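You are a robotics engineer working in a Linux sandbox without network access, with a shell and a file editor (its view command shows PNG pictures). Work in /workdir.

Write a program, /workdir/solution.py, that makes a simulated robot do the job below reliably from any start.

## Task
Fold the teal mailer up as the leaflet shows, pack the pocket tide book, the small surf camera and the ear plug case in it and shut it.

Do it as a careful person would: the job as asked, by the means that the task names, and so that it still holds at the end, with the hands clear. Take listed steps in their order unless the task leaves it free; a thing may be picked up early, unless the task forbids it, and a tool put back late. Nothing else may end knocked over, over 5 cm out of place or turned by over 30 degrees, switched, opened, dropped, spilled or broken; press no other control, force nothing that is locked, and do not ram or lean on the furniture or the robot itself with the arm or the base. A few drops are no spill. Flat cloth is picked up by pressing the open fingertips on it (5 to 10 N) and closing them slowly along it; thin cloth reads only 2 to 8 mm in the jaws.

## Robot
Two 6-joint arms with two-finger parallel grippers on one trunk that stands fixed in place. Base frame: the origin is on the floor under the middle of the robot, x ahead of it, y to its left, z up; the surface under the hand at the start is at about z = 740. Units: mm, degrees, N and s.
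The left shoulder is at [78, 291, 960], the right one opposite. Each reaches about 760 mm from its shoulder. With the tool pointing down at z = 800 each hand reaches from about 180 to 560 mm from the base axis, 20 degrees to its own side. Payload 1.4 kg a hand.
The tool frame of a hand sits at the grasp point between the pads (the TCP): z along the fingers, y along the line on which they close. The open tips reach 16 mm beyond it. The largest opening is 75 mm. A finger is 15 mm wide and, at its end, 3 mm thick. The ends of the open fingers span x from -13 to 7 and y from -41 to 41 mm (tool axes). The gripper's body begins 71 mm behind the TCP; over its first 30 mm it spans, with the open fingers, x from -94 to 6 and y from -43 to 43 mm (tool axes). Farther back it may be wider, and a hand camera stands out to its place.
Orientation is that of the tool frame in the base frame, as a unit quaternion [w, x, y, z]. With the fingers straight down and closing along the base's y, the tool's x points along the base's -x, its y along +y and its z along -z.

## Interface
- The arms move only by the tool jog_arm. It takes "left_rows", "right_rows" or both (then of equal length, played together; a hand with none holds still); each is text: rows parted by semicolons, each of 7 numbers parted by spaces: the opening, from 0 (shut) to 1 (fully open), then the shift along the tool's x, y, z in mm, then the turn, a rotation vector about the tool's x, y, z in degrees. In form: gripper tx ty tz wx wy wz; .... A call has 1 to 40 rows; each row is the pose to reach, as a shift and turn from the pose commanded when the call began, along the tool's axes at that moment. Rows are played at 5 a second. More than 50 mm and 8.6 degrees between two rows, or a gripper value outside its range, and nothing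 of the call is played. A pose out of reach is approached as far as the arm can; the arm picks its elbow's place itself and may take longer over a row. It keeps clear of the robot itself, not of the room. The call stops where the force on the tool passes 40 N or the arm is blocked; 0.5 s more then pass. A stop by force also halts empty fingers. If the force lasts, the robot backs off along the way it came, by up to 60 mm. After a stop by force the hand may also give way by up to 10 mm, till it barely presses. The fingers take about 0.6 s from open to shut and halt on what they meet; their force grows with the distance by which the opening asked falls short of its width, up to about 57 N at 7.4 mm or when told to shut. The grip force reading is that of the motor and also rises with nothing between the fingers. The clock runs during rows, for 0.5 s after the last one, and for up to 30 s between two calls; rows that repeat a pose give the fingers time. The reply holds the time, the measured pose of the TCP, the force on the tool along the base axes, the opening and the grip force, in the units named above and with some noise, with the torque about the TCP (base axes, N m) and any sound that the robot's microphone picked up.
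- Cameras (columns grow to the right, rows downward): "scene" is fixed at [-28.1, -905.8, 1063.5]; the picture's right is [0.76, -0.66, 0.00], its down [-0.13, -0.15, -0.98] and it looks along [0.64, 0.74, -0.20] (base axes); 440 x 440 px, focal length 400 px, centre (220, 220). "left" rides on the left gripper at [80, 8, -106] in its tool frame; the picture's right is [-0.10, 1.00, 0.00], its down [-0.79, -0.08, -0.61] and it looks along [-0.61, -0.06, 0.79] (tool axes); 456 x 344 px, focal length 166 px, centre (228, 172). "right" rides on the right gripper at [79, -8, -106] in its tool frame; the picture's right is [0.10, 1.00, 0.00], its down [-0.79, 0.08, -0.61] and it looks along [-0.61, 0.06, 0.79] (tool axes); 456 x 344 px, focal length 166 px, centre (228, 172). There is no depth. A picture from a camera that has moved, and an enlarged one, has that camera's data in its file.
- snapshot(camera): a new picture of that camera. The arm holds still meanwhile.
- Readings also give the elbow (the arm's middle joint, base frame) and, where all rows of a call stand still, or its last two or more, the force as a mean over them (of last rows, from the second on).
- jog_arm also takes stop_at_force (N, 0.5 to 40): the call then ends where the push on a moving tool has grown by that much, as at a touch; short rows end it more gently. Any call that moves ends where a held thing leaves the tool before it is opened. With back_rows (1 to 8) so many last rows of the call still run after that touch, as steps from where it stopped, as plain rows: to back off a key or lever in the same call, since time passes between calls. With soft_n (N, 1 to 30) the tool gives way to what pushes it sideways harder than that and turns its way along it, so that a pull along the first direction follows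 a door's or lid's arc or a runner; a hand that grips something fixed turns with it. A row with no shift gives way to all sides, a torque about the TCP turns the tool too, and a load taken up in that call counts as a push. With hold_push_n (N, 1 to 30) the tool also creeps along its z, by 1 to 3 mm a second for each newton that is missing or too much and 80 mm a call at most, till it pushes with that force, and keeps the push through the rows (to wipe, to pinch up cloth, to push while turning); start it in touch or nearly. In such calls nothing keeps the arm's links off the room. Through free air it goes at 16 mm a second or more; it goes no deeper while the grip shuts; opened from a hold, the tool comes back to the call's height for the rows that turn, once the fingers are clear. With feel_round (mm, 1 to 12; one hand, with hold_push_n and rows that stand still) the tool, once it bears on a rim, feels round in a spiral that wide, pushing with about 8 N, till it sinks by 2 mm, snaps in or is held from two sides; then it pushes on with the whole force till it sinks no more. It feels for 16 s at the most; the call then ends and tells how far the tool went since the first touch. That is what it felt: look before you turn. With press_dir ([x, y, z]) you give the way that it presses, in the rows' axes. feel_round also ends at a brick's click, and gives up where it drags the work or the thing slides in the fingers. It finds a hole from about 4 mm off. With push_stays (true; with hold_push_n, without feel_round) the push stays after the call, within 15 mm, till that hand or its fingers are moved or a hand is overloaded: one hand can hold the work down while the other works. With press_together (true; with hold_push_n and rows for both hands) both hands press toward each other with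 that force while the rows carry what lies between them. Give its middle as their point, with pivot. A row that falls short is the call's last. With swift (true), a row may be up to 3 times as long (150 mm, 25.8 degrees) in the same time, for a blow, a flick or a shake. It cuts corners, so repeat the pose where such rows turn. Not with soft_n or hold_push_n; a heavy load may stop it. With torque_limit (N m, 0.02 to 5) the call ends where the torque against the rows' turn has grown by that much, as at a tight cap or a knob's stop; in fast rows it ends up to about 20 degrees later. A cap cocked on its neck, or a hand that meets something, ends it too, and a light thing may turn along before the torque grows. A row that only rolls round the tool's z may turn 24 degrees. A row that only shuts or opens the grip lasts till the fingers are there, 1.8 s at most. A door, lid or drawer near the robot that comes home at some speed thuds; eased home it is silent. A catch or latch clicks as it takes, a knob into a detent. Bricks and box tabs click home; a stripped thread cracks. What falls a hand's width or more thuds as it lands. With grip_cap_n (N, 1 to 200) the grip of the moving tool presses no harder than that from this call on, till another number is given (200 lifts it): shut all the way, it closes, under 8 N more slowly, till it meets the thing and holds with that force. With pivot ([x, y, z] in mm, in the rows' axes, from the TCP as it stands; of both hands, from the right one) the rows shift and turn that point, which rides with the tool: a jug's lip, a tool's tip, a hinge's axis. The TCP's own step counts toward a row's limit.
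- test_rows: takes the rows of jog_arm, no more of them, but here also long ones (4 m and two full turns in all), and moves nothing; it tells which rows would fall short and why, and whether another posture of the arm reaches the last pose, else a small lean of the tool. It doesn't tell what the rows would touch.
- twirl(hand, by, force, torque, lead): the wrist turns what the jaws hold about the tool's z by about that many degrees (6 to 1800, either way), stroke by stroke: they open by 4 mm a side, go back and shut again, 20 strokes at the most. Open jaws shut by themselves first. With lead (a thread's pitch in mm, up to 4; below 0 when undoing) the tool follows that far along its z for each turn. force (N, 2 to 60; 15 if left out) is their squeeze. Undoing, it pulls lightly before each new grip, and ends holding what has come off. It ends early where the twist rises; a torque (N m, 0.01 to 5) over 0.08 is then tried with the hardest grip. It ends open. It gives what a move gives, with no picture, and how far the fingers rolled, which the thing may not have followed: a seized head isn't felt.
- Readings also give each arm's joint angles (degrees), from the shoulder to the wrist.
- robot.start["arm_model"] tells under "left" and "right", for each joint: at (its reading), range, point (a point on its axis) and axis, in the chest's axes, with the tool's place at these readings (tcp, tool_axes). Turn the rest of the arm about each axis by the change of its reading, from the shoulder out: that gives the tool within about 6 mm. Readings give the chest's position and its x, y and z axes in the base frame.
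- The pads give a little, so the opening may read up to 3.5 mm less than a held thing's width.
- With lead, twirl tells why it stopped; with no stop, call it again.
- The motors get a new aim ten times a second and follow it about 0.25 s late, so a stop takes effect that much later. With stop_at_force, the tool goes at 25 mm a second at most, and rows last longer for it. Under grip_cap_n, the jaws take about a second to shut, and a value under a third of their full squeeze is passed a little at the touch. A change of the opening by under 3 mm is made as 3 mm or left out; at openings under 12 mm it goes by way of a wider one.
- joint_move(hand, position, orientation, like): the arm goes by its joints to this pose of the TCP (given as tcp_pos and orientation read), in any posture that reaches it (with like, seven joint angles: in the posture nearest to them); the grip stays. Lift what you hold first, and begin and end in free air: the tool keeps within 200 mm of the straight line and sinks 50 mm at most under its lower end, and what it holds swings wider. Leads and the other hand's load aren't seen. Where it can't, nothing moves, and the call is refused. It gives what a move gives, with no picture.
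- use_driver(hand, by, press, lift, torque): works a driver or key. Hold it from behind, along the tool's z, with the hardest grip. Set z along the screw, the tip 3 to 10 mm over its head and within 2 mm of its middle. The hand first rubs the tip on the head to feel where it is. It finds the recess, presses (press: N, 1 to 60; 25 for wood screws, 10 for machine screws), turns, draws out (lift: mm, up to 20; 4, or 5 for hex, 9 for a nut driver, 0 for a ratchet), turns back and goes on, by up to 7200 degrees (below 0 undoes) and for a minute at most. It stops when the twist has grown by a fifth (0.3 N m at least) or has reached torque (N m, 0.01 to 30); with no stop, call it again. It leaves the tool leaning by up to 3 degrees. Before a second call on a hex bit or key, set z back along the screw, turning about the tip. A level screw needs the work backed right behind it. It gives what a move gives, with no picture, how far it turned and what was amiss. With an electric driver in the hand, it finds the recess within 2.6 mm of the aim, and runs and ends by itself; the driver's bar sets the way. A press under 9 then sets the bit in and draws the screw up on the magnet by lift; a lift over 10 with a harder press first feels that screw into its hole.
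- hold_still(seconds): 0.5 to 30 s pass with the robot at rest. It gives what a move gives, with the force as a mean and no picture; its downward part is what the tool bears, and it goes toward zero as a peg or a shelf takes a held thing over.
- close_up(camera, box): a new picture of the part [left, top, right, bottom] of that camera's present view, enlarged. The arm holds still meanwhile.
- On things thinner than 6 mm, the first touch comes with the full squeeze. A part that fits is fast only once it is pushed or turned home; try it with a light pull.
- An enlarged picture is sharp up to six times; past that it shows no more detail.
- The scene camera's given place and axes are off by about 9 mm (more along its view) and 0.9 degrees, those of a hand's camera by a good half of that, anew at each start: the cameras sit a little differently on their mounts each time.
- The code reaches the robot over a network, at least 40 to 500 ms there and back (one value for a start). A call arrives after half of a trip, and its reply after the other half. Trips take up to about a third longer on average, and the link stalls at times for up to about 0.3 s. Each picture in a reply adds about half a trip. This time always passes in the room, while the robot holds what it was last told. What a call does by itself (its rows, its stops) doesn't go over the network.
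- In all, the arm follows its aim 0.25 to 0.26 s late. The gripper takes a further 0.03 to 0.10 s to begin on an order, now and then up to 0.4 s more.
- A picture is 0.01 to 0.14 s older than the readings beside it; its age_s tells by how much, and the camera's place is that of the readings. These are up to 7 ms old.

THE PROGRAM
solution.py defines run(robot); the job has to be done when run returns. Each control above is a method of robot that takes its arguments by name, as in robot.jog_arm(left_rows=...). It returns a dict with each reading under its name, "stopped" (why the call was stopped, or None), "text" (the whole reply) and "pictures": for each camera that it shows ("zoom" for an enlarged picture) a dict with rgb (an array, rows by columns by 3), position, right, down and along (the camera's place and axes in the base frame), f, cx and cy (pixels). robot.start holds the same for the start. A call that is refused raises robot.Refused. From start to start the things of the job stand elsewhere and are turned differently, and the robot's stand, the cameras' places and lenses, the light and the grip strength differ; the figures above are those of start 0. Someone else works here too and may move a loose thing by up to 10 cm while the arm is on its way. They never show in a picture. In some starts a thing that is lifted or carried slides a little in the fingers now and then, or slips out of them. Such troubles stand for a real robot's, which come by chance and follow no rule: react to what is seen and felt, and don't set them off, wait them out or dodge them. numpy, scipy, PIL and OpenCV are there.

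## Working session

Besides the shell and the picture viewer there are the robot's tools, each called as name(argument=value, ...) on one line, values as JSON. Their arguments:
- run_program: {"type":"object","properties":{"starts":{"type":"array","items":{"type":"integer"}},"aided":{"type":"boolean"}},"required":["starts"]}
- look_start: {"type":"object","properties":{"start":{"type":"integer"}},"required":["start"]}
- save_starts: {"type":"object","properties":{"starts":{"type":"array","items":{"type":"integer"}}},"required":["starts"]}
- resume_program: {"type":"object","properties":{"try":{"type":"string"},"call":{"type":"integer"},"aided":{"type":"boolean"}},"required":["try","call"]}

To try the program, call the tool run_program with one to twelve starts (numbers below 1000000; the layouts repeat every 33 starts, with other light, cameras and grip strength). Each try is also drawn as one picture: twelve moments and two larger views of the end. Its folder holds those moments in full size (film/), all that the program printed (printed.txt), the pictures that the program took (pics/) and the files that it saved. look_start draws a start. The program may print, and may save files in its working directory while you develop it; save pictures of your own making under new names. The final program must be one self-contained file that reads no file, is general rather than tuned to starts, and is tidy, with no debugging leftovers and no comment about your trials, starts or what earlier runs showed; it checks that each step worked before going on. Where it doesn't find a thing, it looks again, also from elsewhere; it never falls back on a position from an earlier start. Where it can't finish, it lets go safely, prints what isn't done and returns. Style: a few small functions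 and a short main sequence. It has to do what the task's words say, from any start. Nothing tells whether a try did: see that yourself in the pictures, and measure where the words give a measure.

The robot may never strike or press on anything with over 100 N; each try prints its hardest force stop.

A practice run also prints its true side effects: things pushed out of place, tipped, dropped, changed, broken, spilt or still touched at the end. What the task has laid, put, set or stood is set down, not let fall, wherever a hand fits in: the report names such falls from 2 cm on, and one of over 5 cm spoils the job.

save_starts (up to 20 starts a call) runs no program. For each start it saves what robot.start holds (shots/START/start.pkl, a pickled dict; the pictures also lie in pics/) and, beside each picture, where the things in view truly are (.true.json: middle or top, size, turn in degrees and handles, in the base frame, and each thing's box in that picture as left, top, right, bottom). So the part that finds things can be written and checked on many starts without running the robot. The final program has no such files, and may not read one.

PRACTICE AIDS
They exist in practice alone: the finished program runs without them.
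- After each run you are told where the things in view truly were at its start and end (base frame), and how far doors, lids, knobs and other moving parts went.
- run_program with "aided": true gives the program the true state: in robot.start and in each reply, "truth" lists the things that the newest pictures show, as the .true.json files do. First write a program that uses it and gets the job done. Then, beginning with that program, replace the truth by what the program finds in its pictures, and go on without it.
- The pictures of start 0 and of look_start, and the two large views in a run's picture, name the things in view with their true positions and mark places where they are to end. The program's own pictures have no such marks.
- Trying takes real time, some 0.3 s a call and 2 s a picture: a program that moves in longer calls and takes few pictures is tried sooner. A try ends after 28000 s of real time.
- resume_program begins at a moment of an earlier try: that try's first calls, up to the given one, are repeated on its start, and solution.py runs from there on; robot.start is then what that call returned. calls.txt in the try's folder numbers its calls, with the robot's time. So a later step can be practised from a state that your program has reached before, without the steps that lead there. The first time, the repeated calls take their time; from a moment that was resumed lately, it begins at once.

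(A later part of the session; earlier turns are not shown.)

```bash
cd /workdir/dev; cat replay.py | head -80; wc -l *.py; cat fold.py | head -220
```

```text
"""replays the pictures of a final run through the dev build's vision. usage: replay.py DEVDIR RUNDIR"""
import sys, os, pickle, json, glob, numpy as np, cv2
dev, rundir_ = sys.argv[1:3]; N = rundir_.split('start')[1]
start = pickle.load(open('/workdir/shots/%s/start.pkl' % N, 'rb'))
os.makedirs('/tmp/replay', exist_ok=True); os.chdir('/tmp/replay')
exec('\n'.join(open('/workdir/%s/%s.py' % (dev, n)).read() for n in 'core model vis survey aid fold slide items lid stand main'.split()))
files = sorted(glob.glob('/workdir/runs/%s/pics/*.png' % rundir_), key=lambda f: int(os.path.basename(f).split('_')[0]))
files = [f for f in files if not os.path.basename(f).startswith('000')]
class End(BaseException): pass
class Fake:
    Refused = RuntimeError
    def __init__(s):
        s.T = {n: pose(Rotation.from_quat(np.roll(start[n + '_orientation'], -1)).as_matrix(), start[n + '_tcp_pos']) for n in ('left', 'right')}; s.w = {'left': 75, 'right': 75}; s.t = 0
        s.start = start
    def reply(s, pics={}):
        r = dict(stopped=None, text='heard: click', time_s=s.t, pictures=pics)
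        for n, T in s.T.items():
            x, y, z, w = Rotation.from_matrix(T[:3, :3]).as_quat()
            r.update({n + '_orientation': [w, x, y, z], n + '_tcp_pos': T[:3, 3].tolist(), n + '_grip_width': s.w[n], n + '_wrist_force': [0, 0, 0], n + '_gripper_force': 0})
        return r
    def jog_arm(s, **k):
        for n in s.T:
            if n + '_rows' in k:
                rows = np.array([[float(v) for v in r.split()] for r in k[n + '_rows'].split(';')])
                s.T[n] = s.T[n] @ small(rows[-1, 1:]); s.w[n] = rows[-1, 0] * 75; s.t += len(rows) / 5
        return s.reply()
    def joint_move(s, hand, position, orientation, like):
        s.T[hand] = pose(Rotation.from_quat(orientation[1:] + orientation[:1]).as_matrix(), position); s.t += 2; return s.reply()
    def hold_still(s, **k): return s.reply()
    def pic(s, key):
        if not files: raise End
        f = files.pop(0)
        if not f.endswith(key + '.png'): builtins.print('out of step at', f); raise End
        j = json.load(open(f[:-3] + 'json')); j['rgb'] = cv2.imread(f)[..., ::-1]; _LAST['file'] = os.path.basename(f)
        return s.reply({key: j})
    def snapshot(s, camera): return s.pic(camera)
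    def close_up(s, **k): return s.pic('zoom')
def take(arm, name, T, width): arm.jump(raised(T, 30)); arm.taken_at = T
_compare = compare
def compare(job, views, fit):
    note('   at', _LAST['file'], 'v', [v.n for v in views], 'shift', *[(v.at - v.arm.camera(v.q))[:3, 3] for v in views]); return _compare(job, views, fit)
if len(sys.argv) > 3: exec(open(sys.argv[3]).read())
try: run(Fake())
except End: pass
   152 aid.py
    13 aid0.py
    24 an1.py
    18 an2.py
    29 an3.py
   311 core.py
    29 e1.py
    13 e10.py
    36 e11.py
    23 e12.py
    20 e13.py
    27 e14.py
    29 e15.py
    37 e16.py
    13 e17.py
    17 e18.py
    35 e19.py
    18 e2.py
    13 e20.py
    24 e21.py
    18 e22.py
    19 e23.py
    21 e24.py
    11 e25.py
    20 e26.py
    10 e27.py
     4 e28.py
    16 e3.py
    18 e30.py
    22 e31.py
     5 e32.py
     4 e33.py
     5 e34.py
    13 e35.py
    48 e36.py
    24 e37.py
    19 e38.py
    43 e39.py
    36 e4.py
    23 e5.py
    29 e6.py
    20 e7.py
    24 e8.py
    32 e9.py
     8 ed.py
    89 env.py
    21 env2.py
    43 env3.py
    16 env4.py
     7 env5.py
    26 env6.py
    45 fin.py
    71 fit0.py
   247 fold.py
    14 inside.py
   169 items.py
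    13 lay.py
    51 leaf.py
    74 lib0.py
   117 lid.py
   370 main.py
    89 model.py
    76 off.py
    29 ov.py
    71 p1.py
    39 p2.py
    75 p3.py
   136 p4.py
    44 replay.py
    13 sheet.py
     9 side.py
    75 slide.py
    29 sm.py
    39 smoke.py
   116 stand.py
    91 survey.py
    12 t1.py
    18 t10.py
    25 t11.py
    16 t12.py
    18 t12b.py
    12 t12c.py
    27 t13.py
    17 t14.py
    23 t14b.py
    10 t14c.py
     8 t15.py
     6 t16.py
    16 t17.py
    13 t18.py
    19 t19.py
    16 t2.py
     6 t20.py
    19 t21.py
    11 t22.py
    10 t23.py
    25 t24.py
     9 t25.py
    13 t26.py
    14 t27.py
    19 t28.py
    29 t29.py
    18 t3.py
    22 t30.py
    26 t31.py
    10 t32.py
    19 t33.py
    15 t34.py
    12 t35.py
     6 t36.py
    19 t37.py
    25 t38.py
     7 t39.py
    10 t4.py
    15 t40.py
    18 t41.py
    13 t42.py
    28 t43.py
    34 t44.py
    25 t45.py
    14 t46.py
    27 t47.py
    11 t5.py
     7 t50.py
    14 t51.py
    20 t52.py
    14 t53.py
    18 t54.py
    12 t55.py
    16 t56.py
    15 t57.py
    16 t58.py
    32 t59.py
    25 t6.py
    25 t60.py
     8 t7.py
    15 t8.py
    15 t9.py
    14 u.py
   268 vis.py
     8 x1.py
    11 x2.py
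  5015 total
# ---------------------------------------------------------------- folding

class Station:
    """A frame under the middle of the mailer's floor, with its axes about those of the robot."""

    def __init__(self, mailer):
        self.frame = mailer.frame @ pose(turn(-90 * round(mailer["yaw"] / 90) * Z))

    def hand(self, arm, at, lean=0, pitch=0, roll=0, yaw=0):
        return self.frame @ pose(turn(yaw * Z) @ slanted(arm.side, lean, pitch, roll), at)

    def way(self, direction):
        return self.frame[:3, :3] @ direction

    def shifted(self, by):
        other = copy.copy(self)
        other.frame = self.frame @ pose(p=by)
        return other


def raised(T, height):
    return pose(p=height * Z) @ T


def ray(side, angle):
    """The direction of a flap that lay out to this side and is folded up by the angle."""
    return vec(0, side * np.cos(np.radians(angle)), np.sin(np.radians(angle)))


def press(arm, T, force, opening=0):
    """Come down on the board or the table, gently, and push on it."""
    arm.move((raised(T, 10), opening), rest=0)
    play({arm: arm.plan([(T, opening, -2 * Z)], 18) + arm.plan([(T, opening, force * Z), (T, opening, force)], 40)})
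    note('  touch', arm.name, force[2], '%.1f' % (apply(arm.at, [(x, y * (opening / 2 + 2), 0) for x in (-5, 4.5) for y in (1, -1)])[:, 2].min() - TABLE))


def touch(arm, T, force, opening=0, above=60):
    """Go above a place and press on it."""
    arm.jump(raised(T, above))
    press(arm, T, force, opening)


def lift(arm, height=70):
    arm.move(raised(arm.aim, 10), raised(arm.aim, height), speed=100, rest=0)


def get_under(arm, station, x, edge, opening=30):
    """Push the outer finger against a flat flap's edge, and twist its corner in under it."""
    arm.bearing, push = vec(0, arm.side * opening / 2, 0), station.way(-7.5 * arm.side * Y)

    def pad(y, z, lean=12, pitch=-4, yaw=-6):
        return station.hand(arm, (x, arm.side * y, z), lean, pitch, 0, arm.side * yaw) @ pose(p=-arm.bearing)

    touch(arm, pad(edge + 9, 1), -5 * Z, opening, 40)
    felt = apply(arm.at, arm.bearing)[2] - TABLE
    arm.move((pad(edge, felt - 4), opening, push - 3 * Z), speed=30)
    arm.move(*[(pad(edge, felt - 2, *slant), opening, push + 2 * Z) for slant in ((), (22, 27, 0), (45, 28, 15))], speed=55)
    arm.move((pad(edge - 15, felt + 6, 48, 10, 5), opening, Z), speed=60)


def get_under_lid(arm, station):
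    """Get under the tuck flap: in its middle, or nearer to the robot where the arm would be too stretched."""
    get_under(arm, station, np.clip(480 - apply(station.frame, 279 * Y)[0], -50, 0), 279)


def sweep(arm, station, x, crease, path, opening=0, lean=50, speed=80):
    """Take the outer finger's end along (angle, radius, force) about a crease."""
    arm.bearing = vec(0, arm.side * opening / 2, 0)
    hinge = vec(x, arm.side * crease, BOARD / 2)
    arm.move(*[(station.hand(arm, hinge + radius * ray(arm.side, angle), lean) @ pose(p=-arm.bearing),
                opening, station.way(force * ray(arm.side, angle + 90))) for angle, radius, force in path], speed=speed)


def backed(T, distance):
    return T @ pose(p=-distance * Z)


def hold_floor(arm, station, force=14):
    """Press on the floor between the standing walls."""
    T = station.hand(arm, (-10, arm.side * 12, 4), 16, 25)
    arm.jump(station.hand(arm, (-70, arm.side * 190, 150), 22, 25))
    arm.move((raised(T, 100), 0), (raised(T, 40), 0), speed=160, rest=0)
    press(arm, T, -force * Z)


def break_front(arm, holder, station):
    """Hold the front wall down and lift the rest of the blank, so that the wall then stands off the table."""
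    touch(holder, station.hand(holder, (0, -72, 4), 58), vec(0, 1, -15))
    get_under_lid(arm, station)
    sweep(arm, station, 0, -54, [(a, 313, 1) for a in range(8, 57, 4)], 30, speed=100)
    arm.wait(2)
    sweep(arm, station, 0, -54, [(a, 313, 0) for a in (48, 40, 32, 24)], 30, speed=100)
    lift(holder)
    sweep(arm, station, 0, -54, [(16, 313, 0), (8, 315, 0), (4, 322, 0), (4, 360, 0)], 30)
    lift(arm)
    park(holder)


def fold_back(arm, holder, station, angle):
    """Raise the lid and with it the back wall, and bend that far enough past square that it stays up."""
    touch(holder, station.hand(holder, (0, -25, 4), 58), vec(0, 1, -15))
    if angle < 12:
        get_under_lid(arm, station)
        sweep(arm, station, 0, 54, [(a, 205, 1.5) for a in range(10, 51, 5)], 30)
        sweep(arm, station, 0, 54, [(35, 207, 0), (20, 210, 0), (12, 250, 0)], 30)
    else:
        arm.jump(station.hand(arm, (0, 310, 90), 50))
    sweep(arm, station, 0, 54, [(12, 250, 0), (12, 250, 0), (10, 200, 0)])
    sweep(arm, station, 0, 54, [(a, 200, 1.5) for a in range(20, 81, 10)] + [(80, 150, 2), (80, 100, 3), (85, 55, 4)]
          + [(a, 52, 5) for a in range(95, 166, 10)])
    arm.wait(10)
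    sweep(arm, station, 0, 54, [(a, 52, 0) for a in (150, 120, 90, 60)] + [(45, 150, 0)])
    lift(holder)
    park(arm)


def fold_front(arm, holder, station, depth):
    """Raise the front wall in the same way, while the other hand reaches over the lid to hold the floor."""
    over = [station.hand(holder, (-110, 170, 255), 0, 25), station.hand(holder, (-110, -10, 255), 0, 25),
            station.hand(holder, (-90, -10, 120), 0, 22), station.hand(holder, (-45, 9, 64), 0, 22)]
    holder.jump(over[0])
    holder.move((over[1], 0), *over[2:], speed=160)
    press(holder, station.hand(holder, (-45, 15, 4), 3, 22), vec(0, -2.5, -13))
    arm.jump(station.hand(arm, (30, -170, 70), 50))
    sweep(arm, station, 30, 54, [(6, 100, 0), (5, 80, 0)])
    sweep(arm, station, 30, 54, [(7, 60, 0), (12, 52, 1)], speed=30)
    sweep(arm, station, 30, 54, [(a, 50, 4) for a in range(20, 101, 10)])
    sweep(arm, station, 30, 54, [(a, a / 5 + 30, 5) for a in (110, 120, 130, 140)], 0, 60, 35)
    down = station.way(vec(0, 2, -6))
    arm.move((arm.aim, 0, down))        # from here on the push itself holds the mailer down
    holder.move(raised(holder.aim, 10), *over[:1:-1], speed=80)
    arm.move((pose(p=station.way(vec(0, 7, -depth))) @ arm.aim, 0, down), speed=20)
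    arm.wait(10)
    sweep(arm, station, 30, 54, [(a, 56, 0) for a in (140, 120, 90, 60)] + [(45, 120, 0)], 0, 60)
    park(arm)
    holder.move(*over[1::-1], speed=160)


def set_mailer(arm, mailer, goal):
    """Take the front wall between the jaws, set it upright and bring the mailer to the goal."""
    held = pose(turn((90 - 90 * arm.side) * Z) @ slanted(arm.side, 0, 10), (-25 * arm.side, -55, 38))
    grip = mailer.frame @ held
    arm.jump(raised(grip, 215) @ pose(turn(-12 * Y)))
    arm.move((raised(grip, 60), 50), speed=160, rest=0)
    arm.move((grip, 50), speed=80)
    arm.move((grip, 0), rest=3)
    arm.move(*[between(mailer.frame, goal, share) @ held for share in np.linspace(0, 1, 10)], rest=3)
    arm.move((arm.at, 30), rest=2)
    arm.move(raised(arm.aim, 70), pose(slanted(arm.side, 20, 20), apply(goal, (-150 * arm.side, -90, 170))), rest=0)


def fold_ear(arm, station, end, peak):
    """Push an ear of the front (end -1) or back (end 1) wall in, far enough past square that it stays."""
    def at(angle, force):
        c, s = np.cos(np.radians(angle)), np.sin(np.radians(angle))
        along, push = vec(-end * s, arm.side * c, 0), vec(-end * c, -arm.side * s, 0)
        late = np.clip((angle - 95) / 60, 0, 1)
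        slant = (60 - 10 * late, 10, 0, 45 * late * arm.side) if end > 0 else (60, np.clip(angle / 6, 0, 14))
        root = vec(end * 54, arm.side * 87.4, np.interp(angle, (0, 90, 150), (21, 30, 24)))
        radius = np.interp(angle, (0, 80, 120), (29, 32 - 2.5 * end, 35))
        return station.hand(arm, root + radius * along - 5 * push, *slant), 0, station.way(force * push)

    arm.bearing = np.zeros(3)
    start = station.hand(arm, (96 if end > 0 else -86, arm.side * 118, 24), 60, 14 if end > 0 else 0)
    arm.jump(raised(backed(start, 70), 30))
    arm.move((backed(start, 50), 0), start, rest=0)
    arm.move(*[at(angle, 1.5) for angle in range(-10, 91, 20)], speed=55)
    if np.linalg.norm((arm.at - arm.aim)[:3, 3]) < 11:      # else the finger is caught, and would overturn the wall
        arm.move(*[at(angle, 2) for angle in np.linspace(100, peak, 6)], speed=80)
        arm.wait(8)
        arm.move(at(140, 0), at(115, 0), speed=110, rest=0)
    arm.move(at(90, 0), at(65, 0), backed(at(65, 0)[0], 60), speed=110, rest=0)


def release_floor(arm, station):
    lift(arm, 100)
    arm.move(station.hand(arm, (-70, arm.side * 190, 150), 22, 25), speed=200, rest=0)


def erect(arm, station, end, low=False):
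    """Push the front (end -1) or back (end 1) wall upright from outside; low, the hand passes under the lid's wing."""
    def at(x):
        if low:
            return station.hand(arm, (x, arm.side * 78, 32), 69, (x - 58) * 0.43)
        return station.hand(arm, (end * x, arm.side * 76, 45), 63, 18 * (end < 0))

    start = at(92 + 4 * end)
    arm.jump(raised(backed(start, 90), 20))
    arm.move((backed(start, 70), 0), start, rest=0)
    arm.move((at(56), 0, station.way((2 if low else 1.5) * -end * X)), speed=50, rest=15)
    arm.move(start, backed(start, 90), rest=0)


def raise_side(arm, station):
    """Fold an outer side wall up against the ears."""
    get_under(arm, station, 0, 222.5)
    sweep(arm, station, 0, 90.7, [(a, 118, 1.5) for a in range(15, 91, 5)], 30, 54)
    sweep(arm, station, 0, 90.7, [(a, 120, 0) for a in (70, 50, 35)] + [(25, 130, 0), (20, 175, 0)], 30, 54, 120)


def roll_wall(arm, station):
    """Push a raised side wall upright and fold its inner half over till it points into the box."""
    side = arm.side

    def pushing(centre, radius, angle, force, lean, pitch=25, opening=0, x=-8):
        at = vec(x, side * centre[0], centre[1]) + radius * ray(side, angle)
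        T = station.hand(arm, at, lean, pitch) @ pose(p=side * opening / 2 * Y)
        return T, opening, station.way(force * ray(side, angle + 90))

    arm.bearing = np.zeros(3)
    arm.jump(pushing((90.7, 1.4), 190, 25, 0, 50, 10)[0])
    arm.move(pushing((90.7, 1.4), 170, 18, 0, 50, 8), pushing((90.7, 1.4), 110, 20, 0, 50, 8), rest=0)
    arm.move(*[pushing((90.7, 1.4), 110, a, 1.5, 50, min(a / 2.5, 25)) for a in range(30, 91, 10)], speed=80)
    arm.bearing = vec(0, side * 15, 0)
    arm.move(*[pushing((90.7, 64.5), 46, a, 2.5, 50 - (a - 90) / 3, 25 + (a - 90) / 3, min(a - 80, 66), -8 + 0.6 * (a - 90))
               for a in range(100, 151, 10)], speed=60)
    arm.move(*[pushing((88, 66), 44, a, 3, 22, 45, 66, 28) for a in range(160, 181, 10)], speed=60)


def lock_wall(arm, station):
```

```bash
cd /workdir/dev; cat core.py; cat main.py
```

```text
import copy
import itertools
import re

import numpy as np
import cv2
from scipy.optimize import least_squares
from scipy.spatial.transform import Rotation

TABLE = 740.0
X, Y, Z = np.eye(3)
FLIP = np.diag([-1.0, 1.0, -1.0])
TIP = np.array([2.0, 0.0, 16.0])                      # middle of the fingers' ends, tool frame
LOW = np.array([-148, -88, 2, -88, 2, -118.0])
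HIGH = np.array([173, 118, 175, 88, 178, 118.0])
STIFFNESS = np.array([80, 80, 80, 10, 10, 10.0])      # N m / rad
FRICTION = np.array([0.27, 0.95, 0.55, 0.45, 0.6, 0.45])  # degrees by which a moving joint trails
HULL = np.array([(0, 0, 0)] + [(x, y, z) for x in (-96, 4) for y in (-43, 43) for z in (-87, -180)]
                + [(100, y, z) for y in (-25, 25) for z in (-105, -150)])  # corners of the hand and its camera


class Trouble(Exception):
    """A step did not work."""


# ---------------------------------------------------------------- geometry

def vec(*values):
    return np.array(values, float)


def unit(v):
    return v / np.linalg.norm(v)


def turn(rotvec):
    """Rotation matrix of a rotation vector in degrees."""
    return cv2.Rodrigues(np.radians(np.asarray(rotvec, float)))[0]


def turn_of(R):
    return np.degrees(Rotation.from_matrix(R).as_rotvec())


def pose(R=np.eye(3), p=(0, 0, 0)):
    T = np.eye(4)
    T[:3, :3], T[:3, 3] = R, p
    return T


def small(x):
    """Pose of a shift and a rotation vector."""
    return pose(turn(x[3:6]), x[:3])


def inv(T):
    return pose(T[:3, :3].T, -T[:3, :3].T @ T[:3, 3])


def apply(T, points):
    return np.asarray(points, float) @ T[:3, :3].T + T[:3, 3]


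def wrap(degrees):
    return (degrees + 180) % 360 - 180


def on_table(x, y, yaw):
    return pose(turn(yaw * Z), (x, y, TABLE))


def forward(side, q):
    """Pose of the fingers' ends, and the joints' points and axes."""
    R, p = np.eye(3), vec(60, 300 * side, 960)
    points, axes = [], []
    for axis, angle, link in zip((-side * Z, Y, Y, Y, side * X, side * Z), q - vec(0, 0, 90, 90, 90, 0),
                                 ((20, 0, 0), (0, 0, 264), (245, 0, 60), (0, 0, -74), (0, 0, 0), (-44, 0, -166.3))):
        points.append(p)
        axes.append(R @ axis)
        R = R @ turn(axis * angle)
        p = p + R @ link
    return pose(R @ FLIP, p + R @ FLIP @ TIP), np.array(points), np.array(axes)


def inverse(side, T):
    """Joint angles for a pose of the fingers' ends; NaN where it is too far."""
    w = apply(T, -TIP - (44, 0, 166.3)) - (60, 300 * side, 960)
    swing = np.arctan2(w[1], w[0])
    pitch, tilt, roll = Rotation.from_matrix(turn(-np.degrees(swing) * Z) @ T[:3, :3] @ FLIP).as_euler("YXZ")
    r, z = np.hypot(w[0], w[1]) - 20 + 74 * np.sin(pitch), w[2] + 74 * np.cos(pitch)
    span, upper, fore = np.hypot(r, z), 264, np.hypot(245, 60)
    if not 100 < span < upper + fore:
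        return np.full(6, np.nan)
    shoulder = np.arctan2(r, z) - np.arccos((upper ** 2 + span ** 2 - fore ** 2) / (2 * upper * span))
    elbow = np.pi - np.arccos((upper ** 2 + fore ** 2 - span ** 2) / (2 * upper * fore)) + np.arctan2(60, 245)
    return np.degrees([-side * swing, shoulder, elbow, pitch - shoulder - elbow + np.pi,
                       side * tilt + np.pi / 2, side * roll])


def between(A, B, share):
    R = A[:3, :3] @ turn(share * turn_of(A[:3, :3].T @ B[:3, :3]))
    return pose(R, A[:3, 3] + share * (B[:3, 3] - A[:3, 3]))


# ---------------------------------------------------------------- arms

class Arm:
    """One arm, moved in true coordinates: its calibration, friction and give are allowed for."""

    def __init__(self, robot, name):
        self.robot, self.name, self.side = robot, name, 1 if name == "left" else -1
        self.errors = np.zeros(18)          # joint offsets, base shift and turn, camera turn, hand shift
        self.stated = self.lens = None      # the camera's pose in the frame of the fingers' ends, as told and as found
        self.clicks = 0                     # how many were heard so far
        self.read(robot.start)
        self.sent = self.sensed
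        self.aim, self.opening = self.at, self.width
        self.force, self.drag = np.zeros(3), np.zeros(6)
        self.taken_at = None                # where the thing in the jaws was picked up
        self.bearing = np.zeros(3)          # where on the hand the force acts
        self.stand = None                   # where the leaflet stands

    def read(self, reply):
        w, x, y, z = reply[self.name + "_orientation"]
        self.sensed = pose(Rotation.from_quat([x, y, z, w]).as_matrix(), reply[self.name + "_tcp_pos"]) @ pose(p=TIP)
        self.q = inverse(self.side, self.sensed)
        self.width = reply[self.name + "_grip_width"]
        self.clicks += "".join(re.findall("heard:.*", reply.get("text", ""))).count("click")

    def true_pose(self, q, errors):
        return self.mount(errors) @ forward(self.side, q + errors[:6])[0] @ pose(p=errors[15:])

    def mount(self, errors):
        foot = pose(p=(60, 300 * self.side, 900))
        return foot @ small(errors[6:12]) @ inv(foot)

    @property
    def at(self):
        return self.true_pose(self.q, self.errors)

    def camera(self, q):
        return self.true_pose(q, self.errors) @ pose(turn(self.errors[12:15])) @ self.lens

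    def joints(self, T):
        return inverse(self.side, inv(self.mount(self.errors)) @ T @ pose(p=-self.errors[15:])) - self.errors[:6]

    def polar(self, place):
        """The direction and the distance of a place from the shoulder, seen from above."""
        x, y = place[0] - 60, place[1] - 300 * self.side
        return np.degrees(np.arctan2(y, x)), np.hypot(x, y)

    def reaches(self, T, elbow=32):
        """Whether the joints allow the pose, with the hand clear of the robot's body."""
        q, hull = self.joints(T), apply(T, HULL)
        on_body = (hull[:, 0] < 185) & (hull[:, 2] < 860) & (np.abs(hull[:, 1]) < 470)
        return bool(np.all((q > LOW + 5) & (q < HIGH - 5)) and q[2] > elbow and not on_body.any())

    def within(self, T):
        """The pose, tilted about the fingers' ends as far as the arm needs to get there."""
        across = unit(np.cross(Z, T[:3, 3] - (60, 300 * self.side, 0)))
        for angle in sorted(range(-40, 41, 2), key=abs):
            for axis in (T[:3, 1], across):
                tilted = pose(turn(angle * axis) @ T[:3, :3], T[:3, 3])
                if self.reaches(tilted):
                    return tilted
        raise Trouble(f"the {self.name} hand cannot reach {T[:3, 3].round()}")

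    def command(self, T, force, before):
        """The pose to command so that the fingers' ends come to T and push with this force."""
        q = self.joints(T)
        if np.isnan(q).any():
            raise Trouble(f"the {self.name} hand cannot reach {T[:3, 3].round()}")
        self.drag = np.clip(self.drag + np.nan_to_num(q - self.joints(before)) / 0.25, -1, 1)
        tool, points, axes = forward(self.side, q)
        torque = np.cross(axes, apply(tool, self.bearing) - points) @ force / 1000
        return forward(self.side, q + np.degrees(torque / STIFFNESS) + FRICTION * self.drag)[0]

    def plan(self, way, speed):
        """Commanded poses and openings, row by row, along way points (pose, opening, force)."""
        rows = []
        for point in way:
            T, opening, force = (tuple(point) + (None, None))[:3] if isinstance(point, tuple) else (point, None, None)
            opening = self.opening if opening is None else opening
            force = np.zeros(3) if force is None else np.asarray(force, float)
            T, A, F, before = self.within(T), self.aim, self.force, self.aim
            travel = np.linalg.norm(T[:3, 3] - A[:3, 3] + (force - F) * (2, 2, 1.2))
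            twist = np.linalg.norm(turn_of(A[:3, :3].T @ T[:3, :3]))
            strain = twist + 1.4 * np.linalg.norm(force - F)
            count = int(np.ceil(max(travel / (speed / 5), twist / (speed / 12), strain / 5, 1)))
            for k in range(1, count + 1):
                step = between(A, T, k / count)
                rows.append((self.command(step, F + (force - F) * k / count, before), opening))
                before = step
            self.aim, self.opening, self.force = T, opening, force
        return rows

    def text(self, rows):
        """Rows in the form that jog_arm takes."""
        back = inv(self.sent @ pose(p=-TIP))
        steps = [(back @ T @ pose(p=-TIP), opening) for T, opening in rows]
        return "; ".join(" ".join(f"{v:.3f}" for v in (min(opening / 75, 1), *T[:3, 3], *turn_of(T[:3, :3])))
                         for T, opening in steps)

    def move(self, *way, speed=120, rest=1, **options):
        """Go along way points, each a pose or (pose, opening, force), and rest there for so many rows."""
        return play({self: self.plan(way, speed)}, rest, **options)

    def follow(self, *way, speed=60, limit=3, pushes=1):
        """Push along way points (pose, opening, force) one by one, adding the force that the hand's lag calls for."""
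        extra = np.zeros(3)
        for T, opening, force in way:
            for _ in range(pushes):
                self.move((T, opening, force + extra), speed=speed)
                _, points, axes = forward(self.side, self.q)
                levers, lag = np.cross(axes, self.sensed[:3, 3] - points), (self.aim - self.at)[:3, 3]
                extra = extra + 0.6 * np.linalg.solve(levers.T / STIFFNESS @ levers / 1000, lag)
                extra *= limit / max(np.linalg.norm(extra), limit)
                if lag @ unit(force) < 6:
                    break

    def jump(self, T, settle=1.2):
        """Go through free air, round the leaflet."""
        for point in way_round(self, self.within(T)):
            self.swing(point, settle)

    def swing(self, T, settle):
        """Go by the joints; this also puts the commanded pose beyond doubt."""
        self.force, self.drag = np.zeros(3), np.zeros(6)
        q = self.joints(T)
        sent = forward(self.side, q)[0]
        x, y, z, w = Rotation.from_matrix(sent[:3, :3]).as_quat()
        for _ in range(3):
            stop = self.robot.joint_move(hand=self.name, position=apply(sent, -TIP).tolist(), orientation=[w, x, y, z],
                                         like=np.insert(q, 2, 0).tolist())["stopped"]
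            self.sent, self.aim = sent, T
            self.wait(settle)
            if not stop:
                return
            self.give_up_aim()
            self.other.hold_on()
            stretched = q[2] <= 60 and self.at[2, 3] >= TABLE + 70      # the joints' friction then reads as a force
            if not (stretched or self.card_sprang(stop)):
                break
        raise Trouble(stop)

    def card_sprang(self, stop):
        """Whether a stop only tells that card has shifted in the jaws, which does no harm."""
        return "left the tool" in stop and self.taken_at is None

    def wait(self, seconds):
        reply = self.robot.hold_still(seconds=seconds)
        self.read(reply)
        self.other.read(reply)
        watch(reply, [self])

    def hold_on(self):
        """After a stop, command again the pose that was commanded before."""
        before, self.sent = self.sent, self.sensed
        play({self: [(between(self.sent, before, k / 5), self.opening) for k in range(1, 6)]}, 0)

    def relax(self):
        """Stop pushing: command the pose that the hand has."""
        self.aim, self.force, self.bearing = self.at, np.zeros(3), np.zeros(3)
        play({self: [(between(self.sent, self.sensed, k / 5), self.opening) for k in range(1, 6)]}, 0)

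    def give_up_aim(self):
        """After a stop, the robot's commanded pose is the measured one."""
        self.sent, self.aim, self.force = self.sensed, self.at, np.zeros(3)


def play(plans, rest=1, may_stop=False, **options):
    """Play the planned rows of one or both arms together; a stop is trouble unless it is allowed for."""
    count = max(len(rows) for rows in plans.values()) + rest
    plans = {arm: rows + rows[-1:] * (count - len(rows)) for arm, rows in plans.items()}
    first = next(iter(plans))
    both = (first, first.other)
    for _ in range(20):
        reply = first.robot.jog_arm(**{arm.name + "_rows": arm.text(rows[:40]) for arm, rows in plans.items()}, **options)
        for arm in both:
            arm.read(reply)
        stop = reply["stopped"] or ""
        short = max(map(float, sum(re.findall(r"short by ([\d.]+) mm and ([\d.]+)", reply["text"]), ("0",))))
        if first.card_sprang(stop):
            done = min(int(re.search(r"row (\d+)", stop)[1]), len(plans[first])) - 1
            left = len(plans[first]) - done
            for arm in both:
                rows = plans[arm][done:] if arm in plans else [(arm.sent, arm.opening)] * left
                arm.sent = arm.sensed
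                plans[arm] = [(between(arm.sent, rows[0][0], share), rows[0][1]) for share in (0.25, 0.5, 0.75)] + rows
        elif stop or short > 5:
            for arm in both if stop else plans:
                arm.give_up_aim()
            if may_stop:
                watch(reply, list(plans))
                return reply
            raise Trouble(stop or "a hand fell short of its way") from watch(reply, list(plans))
        else:
            for arm, rows in plans.items():
                arm.sent, plans[arm] = rows[:40][-1][0], rows[40:]
        watch(reply, list(plans))
        if not plans[first]:
            return reply
    raise Trouble("a move was stopped again and again")


def both_arms(robot):
    left, right = Arm(robot, "left"), Arm(robot, "right")
    left.other, right.other = right, left
    return left, right


# ---------------------------------------------------------------- the job

class Job:
    """The arms and what is known of the things on the table."""

    def __init__(self, robot):
        self.robot, self.arms = robot, both_arms(robot)
        self.mailer, self.stand, self.edge, self.wood, self.places, self.views = None, None, None, None, dict.fromkeys(SIZES), []
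        self.coming, self.height, self.from_side, self.tries = {}, 0, False, 0

    def expect(self, angles, height=0, from_side=False):
        """Note which creases the step at hand changes, to what, and how to look at them; give the frame to work in."""
        self.coming, self.height, self.from_side = angles, height, from_side
        return Station(self.mailer)

    def enough(self, angle):
        """The angle that a fold must have; a little less will do after two tries."""
        return angle - 5 * (self.tries > 1)

    def see(self):
        """Look at the mailer with both hands' cameras, and measure its place and the creases at hand."""
        views = self.views = []
        for arm in self.arms:
            park(arm.other)
            arm.jump(viewpoint(arm, self.mailer, self.height))
            views.append(look(arm, UPPER if self.coming or self.mailer["back"] > 45 else WHOLE))
            if self.from_side:
                arm.jump(raised(side_point(arm, self.mailer), 80), 0.5)
                arm.move(side_point(arm, self.mailer), rest=5)
                views.append(look(arm, UPPER))
                arm.move(raised(arm.aim, 80), rest=0)
        park(self.arms[1])
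        self.mailer = compare(self, views, fit_mailer(views, self.mailer, self.coming))
        return self.mailer

    def withdraw(self):
        """Set down what is carried, let go and bring both hands clear, whatever stops a single move."""
        for arm in 2 * sorted(self.arms, key=lambda arm: (arm.taken_at is not None, -arm.at[2, 2])):
            self.attempt(arm.relax)
            for _ in range(4):
                if arm.taken_at is not None and arm.width > 30:
                    self.attempt(put_back, arm)
            arm.taken_at = None
            if arm.at[2, 3] < TABLE + 225:
                opening = min(arm.width + 14, 75) if arm.width > 1.5 else 0
                self.attempt(arm.move, (arm.at, opening), rest=3, grip_cap_n=200)
                for back, up in ((12, 0), (28, 40), (20, 60)):
                    self.attempt(arm.move, (raised(backed(arm.at, back), up), opening), speed=60, rest=0)
            self.attempt(park, arm)

    def attempt(self, action, *details, **options):
        """What an action gives, or None where it ran into trouble."""
        try:
            return action(*details, **options)
        except Exception as trouble:
            note("TROUBLE", getattr(action, "__name__", ""), trouble if isinstance(trouble, (Trouble, self.robot.Refused)) else __import__("traceback").format_exc()[-600:])

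    def achieve(self, what, step, *details):
        """Repeat a step, from a safe state, till it tells that it worked; tell whether it did."""
        self.coming, self.height, self.from_side = {}, 0, False
        for self.tries in range(5):
            worked = self.attempt(step, self, *details)
            if worked:
                note("OK", what, "t%.0f" % _LAST["t"])
                return True
            note("AGAIN", what)
            if worked is None:
                self.withdraw()
                if self.mailer:
                    self.attempt(self.see)
        return False


def look_round(job):
    """Find the blank, the table's edge, the leaflet's stand and, roughly, the things to pack."""
    job.mailer, views = survey(job.arms, job.tries)
    job.wood = wood_colour(views)
    job.edge = table_edge(views, job.wood)
    job.stand = job.arms[1].stand = fit_stand(views[4:], job.wood)
    job.places = {name: spot(name, views, job.edge, job.wood, job.stand) for name in SIZES}
    surveyed(job)
    return True


def find(job, name, packing=False):
    """The arm for a thing, and its grasp as seen from just above it (None where it cannot be had so)."""
    place, job.places[name], empty = job.places[name], None, []
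    mailer = vec(job.mailer["x"], job.mailer["y"], 175 if job.mailer["back"] > 45 else 0)       # the hand would hit it
    for tries in range(8):
        if place is None or np.linalg.norm(place[:2] - mailer[:2]) < mailer[2]:
            views = [view for arm in job.arms for view in overview(arm, tries // 2)]
            place = spot(name, views, job.edge, job.wood, job.stand, [mailer] + empty)
            if place is None:
                empty = []
                continue
        arm = job.arms[0 if place[1] > 40 else 1]
        park(arm.other)
        if arm.width < 70:
            arm.move((arm.aim, 75), rest=3)
        view = job.attempt(hover, arm, place)
        before, place = place, view and locate(name, view, place, job.wood)
        if place is None:
            empty.append((*before[:2], 40))
        elif tries < 5 and arm.polar(place)[1] > 560:       # the arm would be too stretched for a sure grasp
            item_truth(job, name, place)
            place = draw_near(arm, name, place)
            note("  drawn to", place)
        elif np.linalg.norm(place[:2] - before[:2]) < 25:
            item_truth(job, name, place)
            job.places[name] = place
            return arm, *grasp(arm, name, place, packing)
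    raise Trouble(f"the {name} was not found")


def waiting_place(job, arm, name):
    """A free place at the side, from which the thing can be packed later."""
    others = [place[:2] for other, place in job.places.items() if other != name and place is not None]
    x = max(job.edge + 90, 345)
    for place in [(x + ahead, aside) for aside in ((560, 650) if arm.side > 0 else (-340, -420)) for ahead in (0, 100)]:
        if all(np.linalg.norm(vec(*place) - other) > 92 for other in others) and overlap(job.stand, (*place, TABLE)) < -35:
            return vec(*place, 90 if name == "camera" else 0)
    raise Trouble(f"there is no room for the {name}")


def set_aside(job, name, anyway=False):
    """Take a thing out of the space that folding needs."""
    if not anyway and job.places[name] is not None and not -315 < job.places[name][1] < 535:
        return True
    arm, T, width = find(job, name)
    if T is None:
        raise Trouble(f"the {name} is out of reach")
    goal, place = waiting_place(job, arm, name), job.places[name]
    hand = np.degrees(np.arctan2(T[1, 1], T[0, 1])) - 90
    job.places[name] = None
    take(arm, name, T, width)
    down = on_table(*goal[:2], (90 if width == 40 else 0) - hand) @ inv(on_table(*place[:2], 0)) @ T
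    arm.move(raised(T, 30), raised(down, 30), speed=150)
    set_down(arm, down)
    job.places[name] = goal
    park(arm)
    return True


def see_stand(job):
    """Look where the leaflet's stand is now; each further try looks from elsewhere."""
    arm = job.arms[1]
    stand = fit_stand(overview(arm, job.tries)[1:], job.wood)
    if stand is None:
        raise Trouble("the leaflet is not in sight")
    arm.stand = stand
    return stand


def make_room(job):
    """Push the leaflet's stand back for the time being, where it is in the way; three tries must do."""
    arm = job.arms[1]
    if crowding(arm.stand) < 10 or job.tries > 2:
        return True
    push_stand(arm, 0.9 * crowding(see_stand(job) if job.tries else arm.stand))
    return crowding(see_stand(job)) < 30


def bring_blank(job):
    """Slide the flat blank, stroke by stroke, to where it is folded, lid to the left."""
    ahead = max(job.edge - 248, 0)
    goal, turning = vec(400 + ahead, 80 - 0.6 * ahead, 0), vec(405 + ahead, 135 - ahead, 0)
    wanted, workable = vec(18, 25, 8), vec(40, 70, 20)
    for strokes in range(6):
        mailer = job.see()
        place = vec(mailer["x"], mailer["y"], wrap(mailer["yaw"]))
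        if np.all(np.abs(place - goal) < np.minimum(wanted * (1 + 0.25 * max(strokes - 2, 0) + job.tries), workable)):
            return True
        corners, places = stroke(job.arms, place, goal if abs(place[2]) < 30 else turning, job.edge)
        if corners is None:
            return np.all(np.abs(place - goal) < workable)
        note("stroke", place, places[-1])
        slide(job.arms, corners, places, job.edge)
        job.mailer = Mailer(*places[-1])
    return False


def loosen_front(job):
    if job.mailer["front"] < 11:
        break_front(*job.arms, job.expect({"front": 18}))
    return job.see()["front"] >= 11


def raise_back(job):
    if job.mailer["back"] < 78:
        fold_back(*job.arms, job.expect({"back": 86}), job.mailer["back"])
        job.mailer = job.mailer.but({("back ear", 1): -15, ("back ear", -1): -15})
    return job.see()["back"] >= 78


def raise_front(job):
    if job.mailer["front"] < job.enough(80):
        fold_front(*job.arms[::-1], job.expect({"front": 86, "back": 84}), 13 + 3 * job.tries)
    return job.see()["front"] >= job.enough(80)


def face_front(job):
    """See to it that the mailer stands in its working place, with its front wall toward the robot."""
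    goal = Mailer(max(job.edge + 112, 432), 104, -90)

    def in_place():
        ahead, aside = (job.mailer.frame - goal.frame)[:2, 3]
        return -20 < ahead < 45 and abs(aside) < 30 and abs(wrap(job.mailer["yaw"] + 90)) < 7

    if not in_place():
        job.expect({})
        set_mailer(job.arms[0], job.mailer, goal.frame)
        job.mailer = job.mailer.but({name: goal[name] for name in ("x", "y", "yaw")})
        job.see()
    return in_place()


def facing(job, step, *details):
    """A step that needs the mailer in its working place."""
    return face_front(job) and step(job, *details)


def fold_ears(job, arm):
    """Fold the two ears on the arm's side in, and set the walls upright again."""
    ears = [("front ear", -arm.side), ("back ear", -arm.side)]
    station = job.expect({**dict.fromkeys(ears, 90), "front": 84, "back": 88}, from_side=True)
    hold_floor(arm.other, station)
    for end, ear in zip((-1, 1), ears):
        if job.mailer[ear] < job.enough(87):
            fold_ear(arm, station, end, 155 + 4 * end + 3 * job.tries)
    erect(arm, station, 1, low=True)
    erect(arm, station, -1)
    park(arm)
    release_floor(arm.other, station)
    mailer = job.see()
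    return min(mailer[ear] for ear in ears) >= job.enough(87) and min(mailer["front"], mailer["back"]) >= job.enough(80)


def raise_outer(job, arm):
    """Fold a side wall up; where that has tipped the back wall over, set that upright again."""
    outer = ("outer", -arm.side)
    station = job.expect({outer: 33, "back": 87})
    is_up = job.mailer[outer] >= 20
    arm = job.arms[0] if is_up else arm
    hold_floor(arm.other, station)
    if is_up:
        erect(arm, station.shifted(2 * X), 1)
    else:
        raise_side(arm, station)
    park(arm)
    release_floor(arm.other, station)
    mailer = job.see()
    return mailer[outer] >= 20 and mailer["back"] >= job.enough(83)


def roll_inner(job, arm):
    """Fold a side wall's inner half down over the ears, till its tabs hold it."""
    wall = [(part, -arm.side) for part in ("outer", "top", "inner")]
    station = job.expect({**dict.fromkeys(wall, 90), "back": 89})
    if job.mailer[wall[0]] < 84:
        hold_floor(arm.other, station)
        roll_wall(arm, station)
        release_floor(arm.other, station)
        if not job.attempt(lock_wall, arm, station):
            hold_floor(arm.other, station)      # a loose wall clings to the jaws
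            arm.move((arm.at, 75), rest=3, grip_cap_n=200)
            raise Trouble("the tabs did not click")
        job.mailer = job.mailer.but({"front": 89})
        if job.see()[wall[0]] < 84:
            return False
    job.mailer = job.mailer.but(dict.fromkeys(wall + [(ear, -arm.side) for ear in ("front ear", "back ear")], 90))
    return True


def pack(job, name):
    """Put a thing into the mailer, and see that it lies there."""
    if not (job.tries and lies_in(name, job.arms[0], Station(job.mailer), job.wood)):
        arm, T, width = find(job, name, packing=True)
        if T is None:
            set_aside(job, name, anyway=True)
            return False
        job.places[name] = None
        take(arm, name, T, width)
        stow(arm, Station(job.mailer), name)
    found = lies_in(name, job.arms[0], Station(job.see()), job.wood)
    for each in SIZES if name == "camera" else (): item_truth(job, each, None)
    return found


def bend_tuck(job):
    station = job.expect({"lid": 0, "tuck": 78}, 130)
    if job.mailer["tuck"] < job.enough(66):
        hold_wall(job.arms[0], station)
        fold_tuck(job.arms[1], station, job.mailer["tuck"], 130)
        park(job.arms[1])
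        release_wall(job.arms[0])
    return job.see()["tuck"] >= job.enough(66)


def bend_wing(job, arm):
    wing = ("wing", -arm.side)
    station = job.expect({"lid": 0, "tuck": job.mailer["tuck"], wing: 95}, 130)
    if job.mailer[wing] < job.enough(86):
        hold_wall(arm.other, station)
        fold_wing(arm, station, 156 + 5 * (job.mailer[wing] > 70))
        park(arm)
        release_wall(arm.other)
    return job.see()[wing] >= job.enough(86)


def shut(job):
    """Shut the lid, and see that it stays down once the hands have left it."""
    left, right = job.arms
    station = job.expect({"lid": 90, "tuck": 90}, from_side=True)
    home = job.attempt(shut_lid, right, station, job.mailer["lid"], job.mailer["tuck"])
    if home is None:
        left.move((left.at, 75), rest=3)        # the sprung flap clings to jaws that are only half open
        raise Trouble("the lid was not led home")
    mailer = job.see()
    ajar, down = (cover(job.views, mailer.but({"lid": lid, "tuck": 180 - lid})) for lid in (86, 90))
    return home and mailer["lid"] > 86 and ajar < down + 50


def restore_stand(job):
    """Where the leaflet stood so close that it had to give way, draw it forward again."""
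    if job.stand is None or crowding(job.stand) < -50:
        return True
    stand = see_stand(job)
    if displacement(stand, job.stand) > 22:
        pull_stand(job.arms, stand, job.stand, job.mailer)
        stand = see_stand(job)
    note("  off", displacement(stand, job.stand), stand - job.stand)
    return displacement(stand, job.stand) < 34 + 2 * job.tries


def steps(job):
    """The leaflet's steps in their order: each one's name, function and details."""
    left, right = job.arms
    yield "finding the mailer", look_round
    for name in sorted(SIZES, key=lambda name: 0 if job.places[name] is None else -abs(job.places[name][1])):
        yield f"setting the {name} aside", set_aside, name
    yield "making room beside the leaflet", make_room
    yield "placing the blank", bring_blank
    yield "loosening the front wall", loosen_front
    yield "raising the back wall", raise_back
    yield "raising the front wall", raise_front
    yield "turning the mailer", face_front
    for arm in (left, right):
        yield f"folding the {arm.name} ears", facing, fold_ears, arm
    for arm in (left, right):
        yield f"raising the {arm.name} outer wall", facing, raise_outer, arm
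    for arm in (right, left):
        yield f"locking the {arm.name} inner wall", facing, roll_inner, arm
    for name in SIZES:
        yield f"packing the {name}", facing, pack, name
    yield "folding the tuck flap", facing, bend_tuck
    for arm in (right, left):
        yield f"folding the lid's {arm.name} wing", facing, bend_wing, arm
    yield "shutting the lid", shut
    yield "putting the leaflet back", restore_stand


def run(robot):
    job = Job(robot)
    to_do = staged(job, steps(job))
    for step in to_do:
        if not job.achieve(*step):
            job.withdraw()
            print("Not done:", "; ".join(name for name, *_ in [step, *to_do]))
            return
    print("The mailer is folded, packed and shut.")
```

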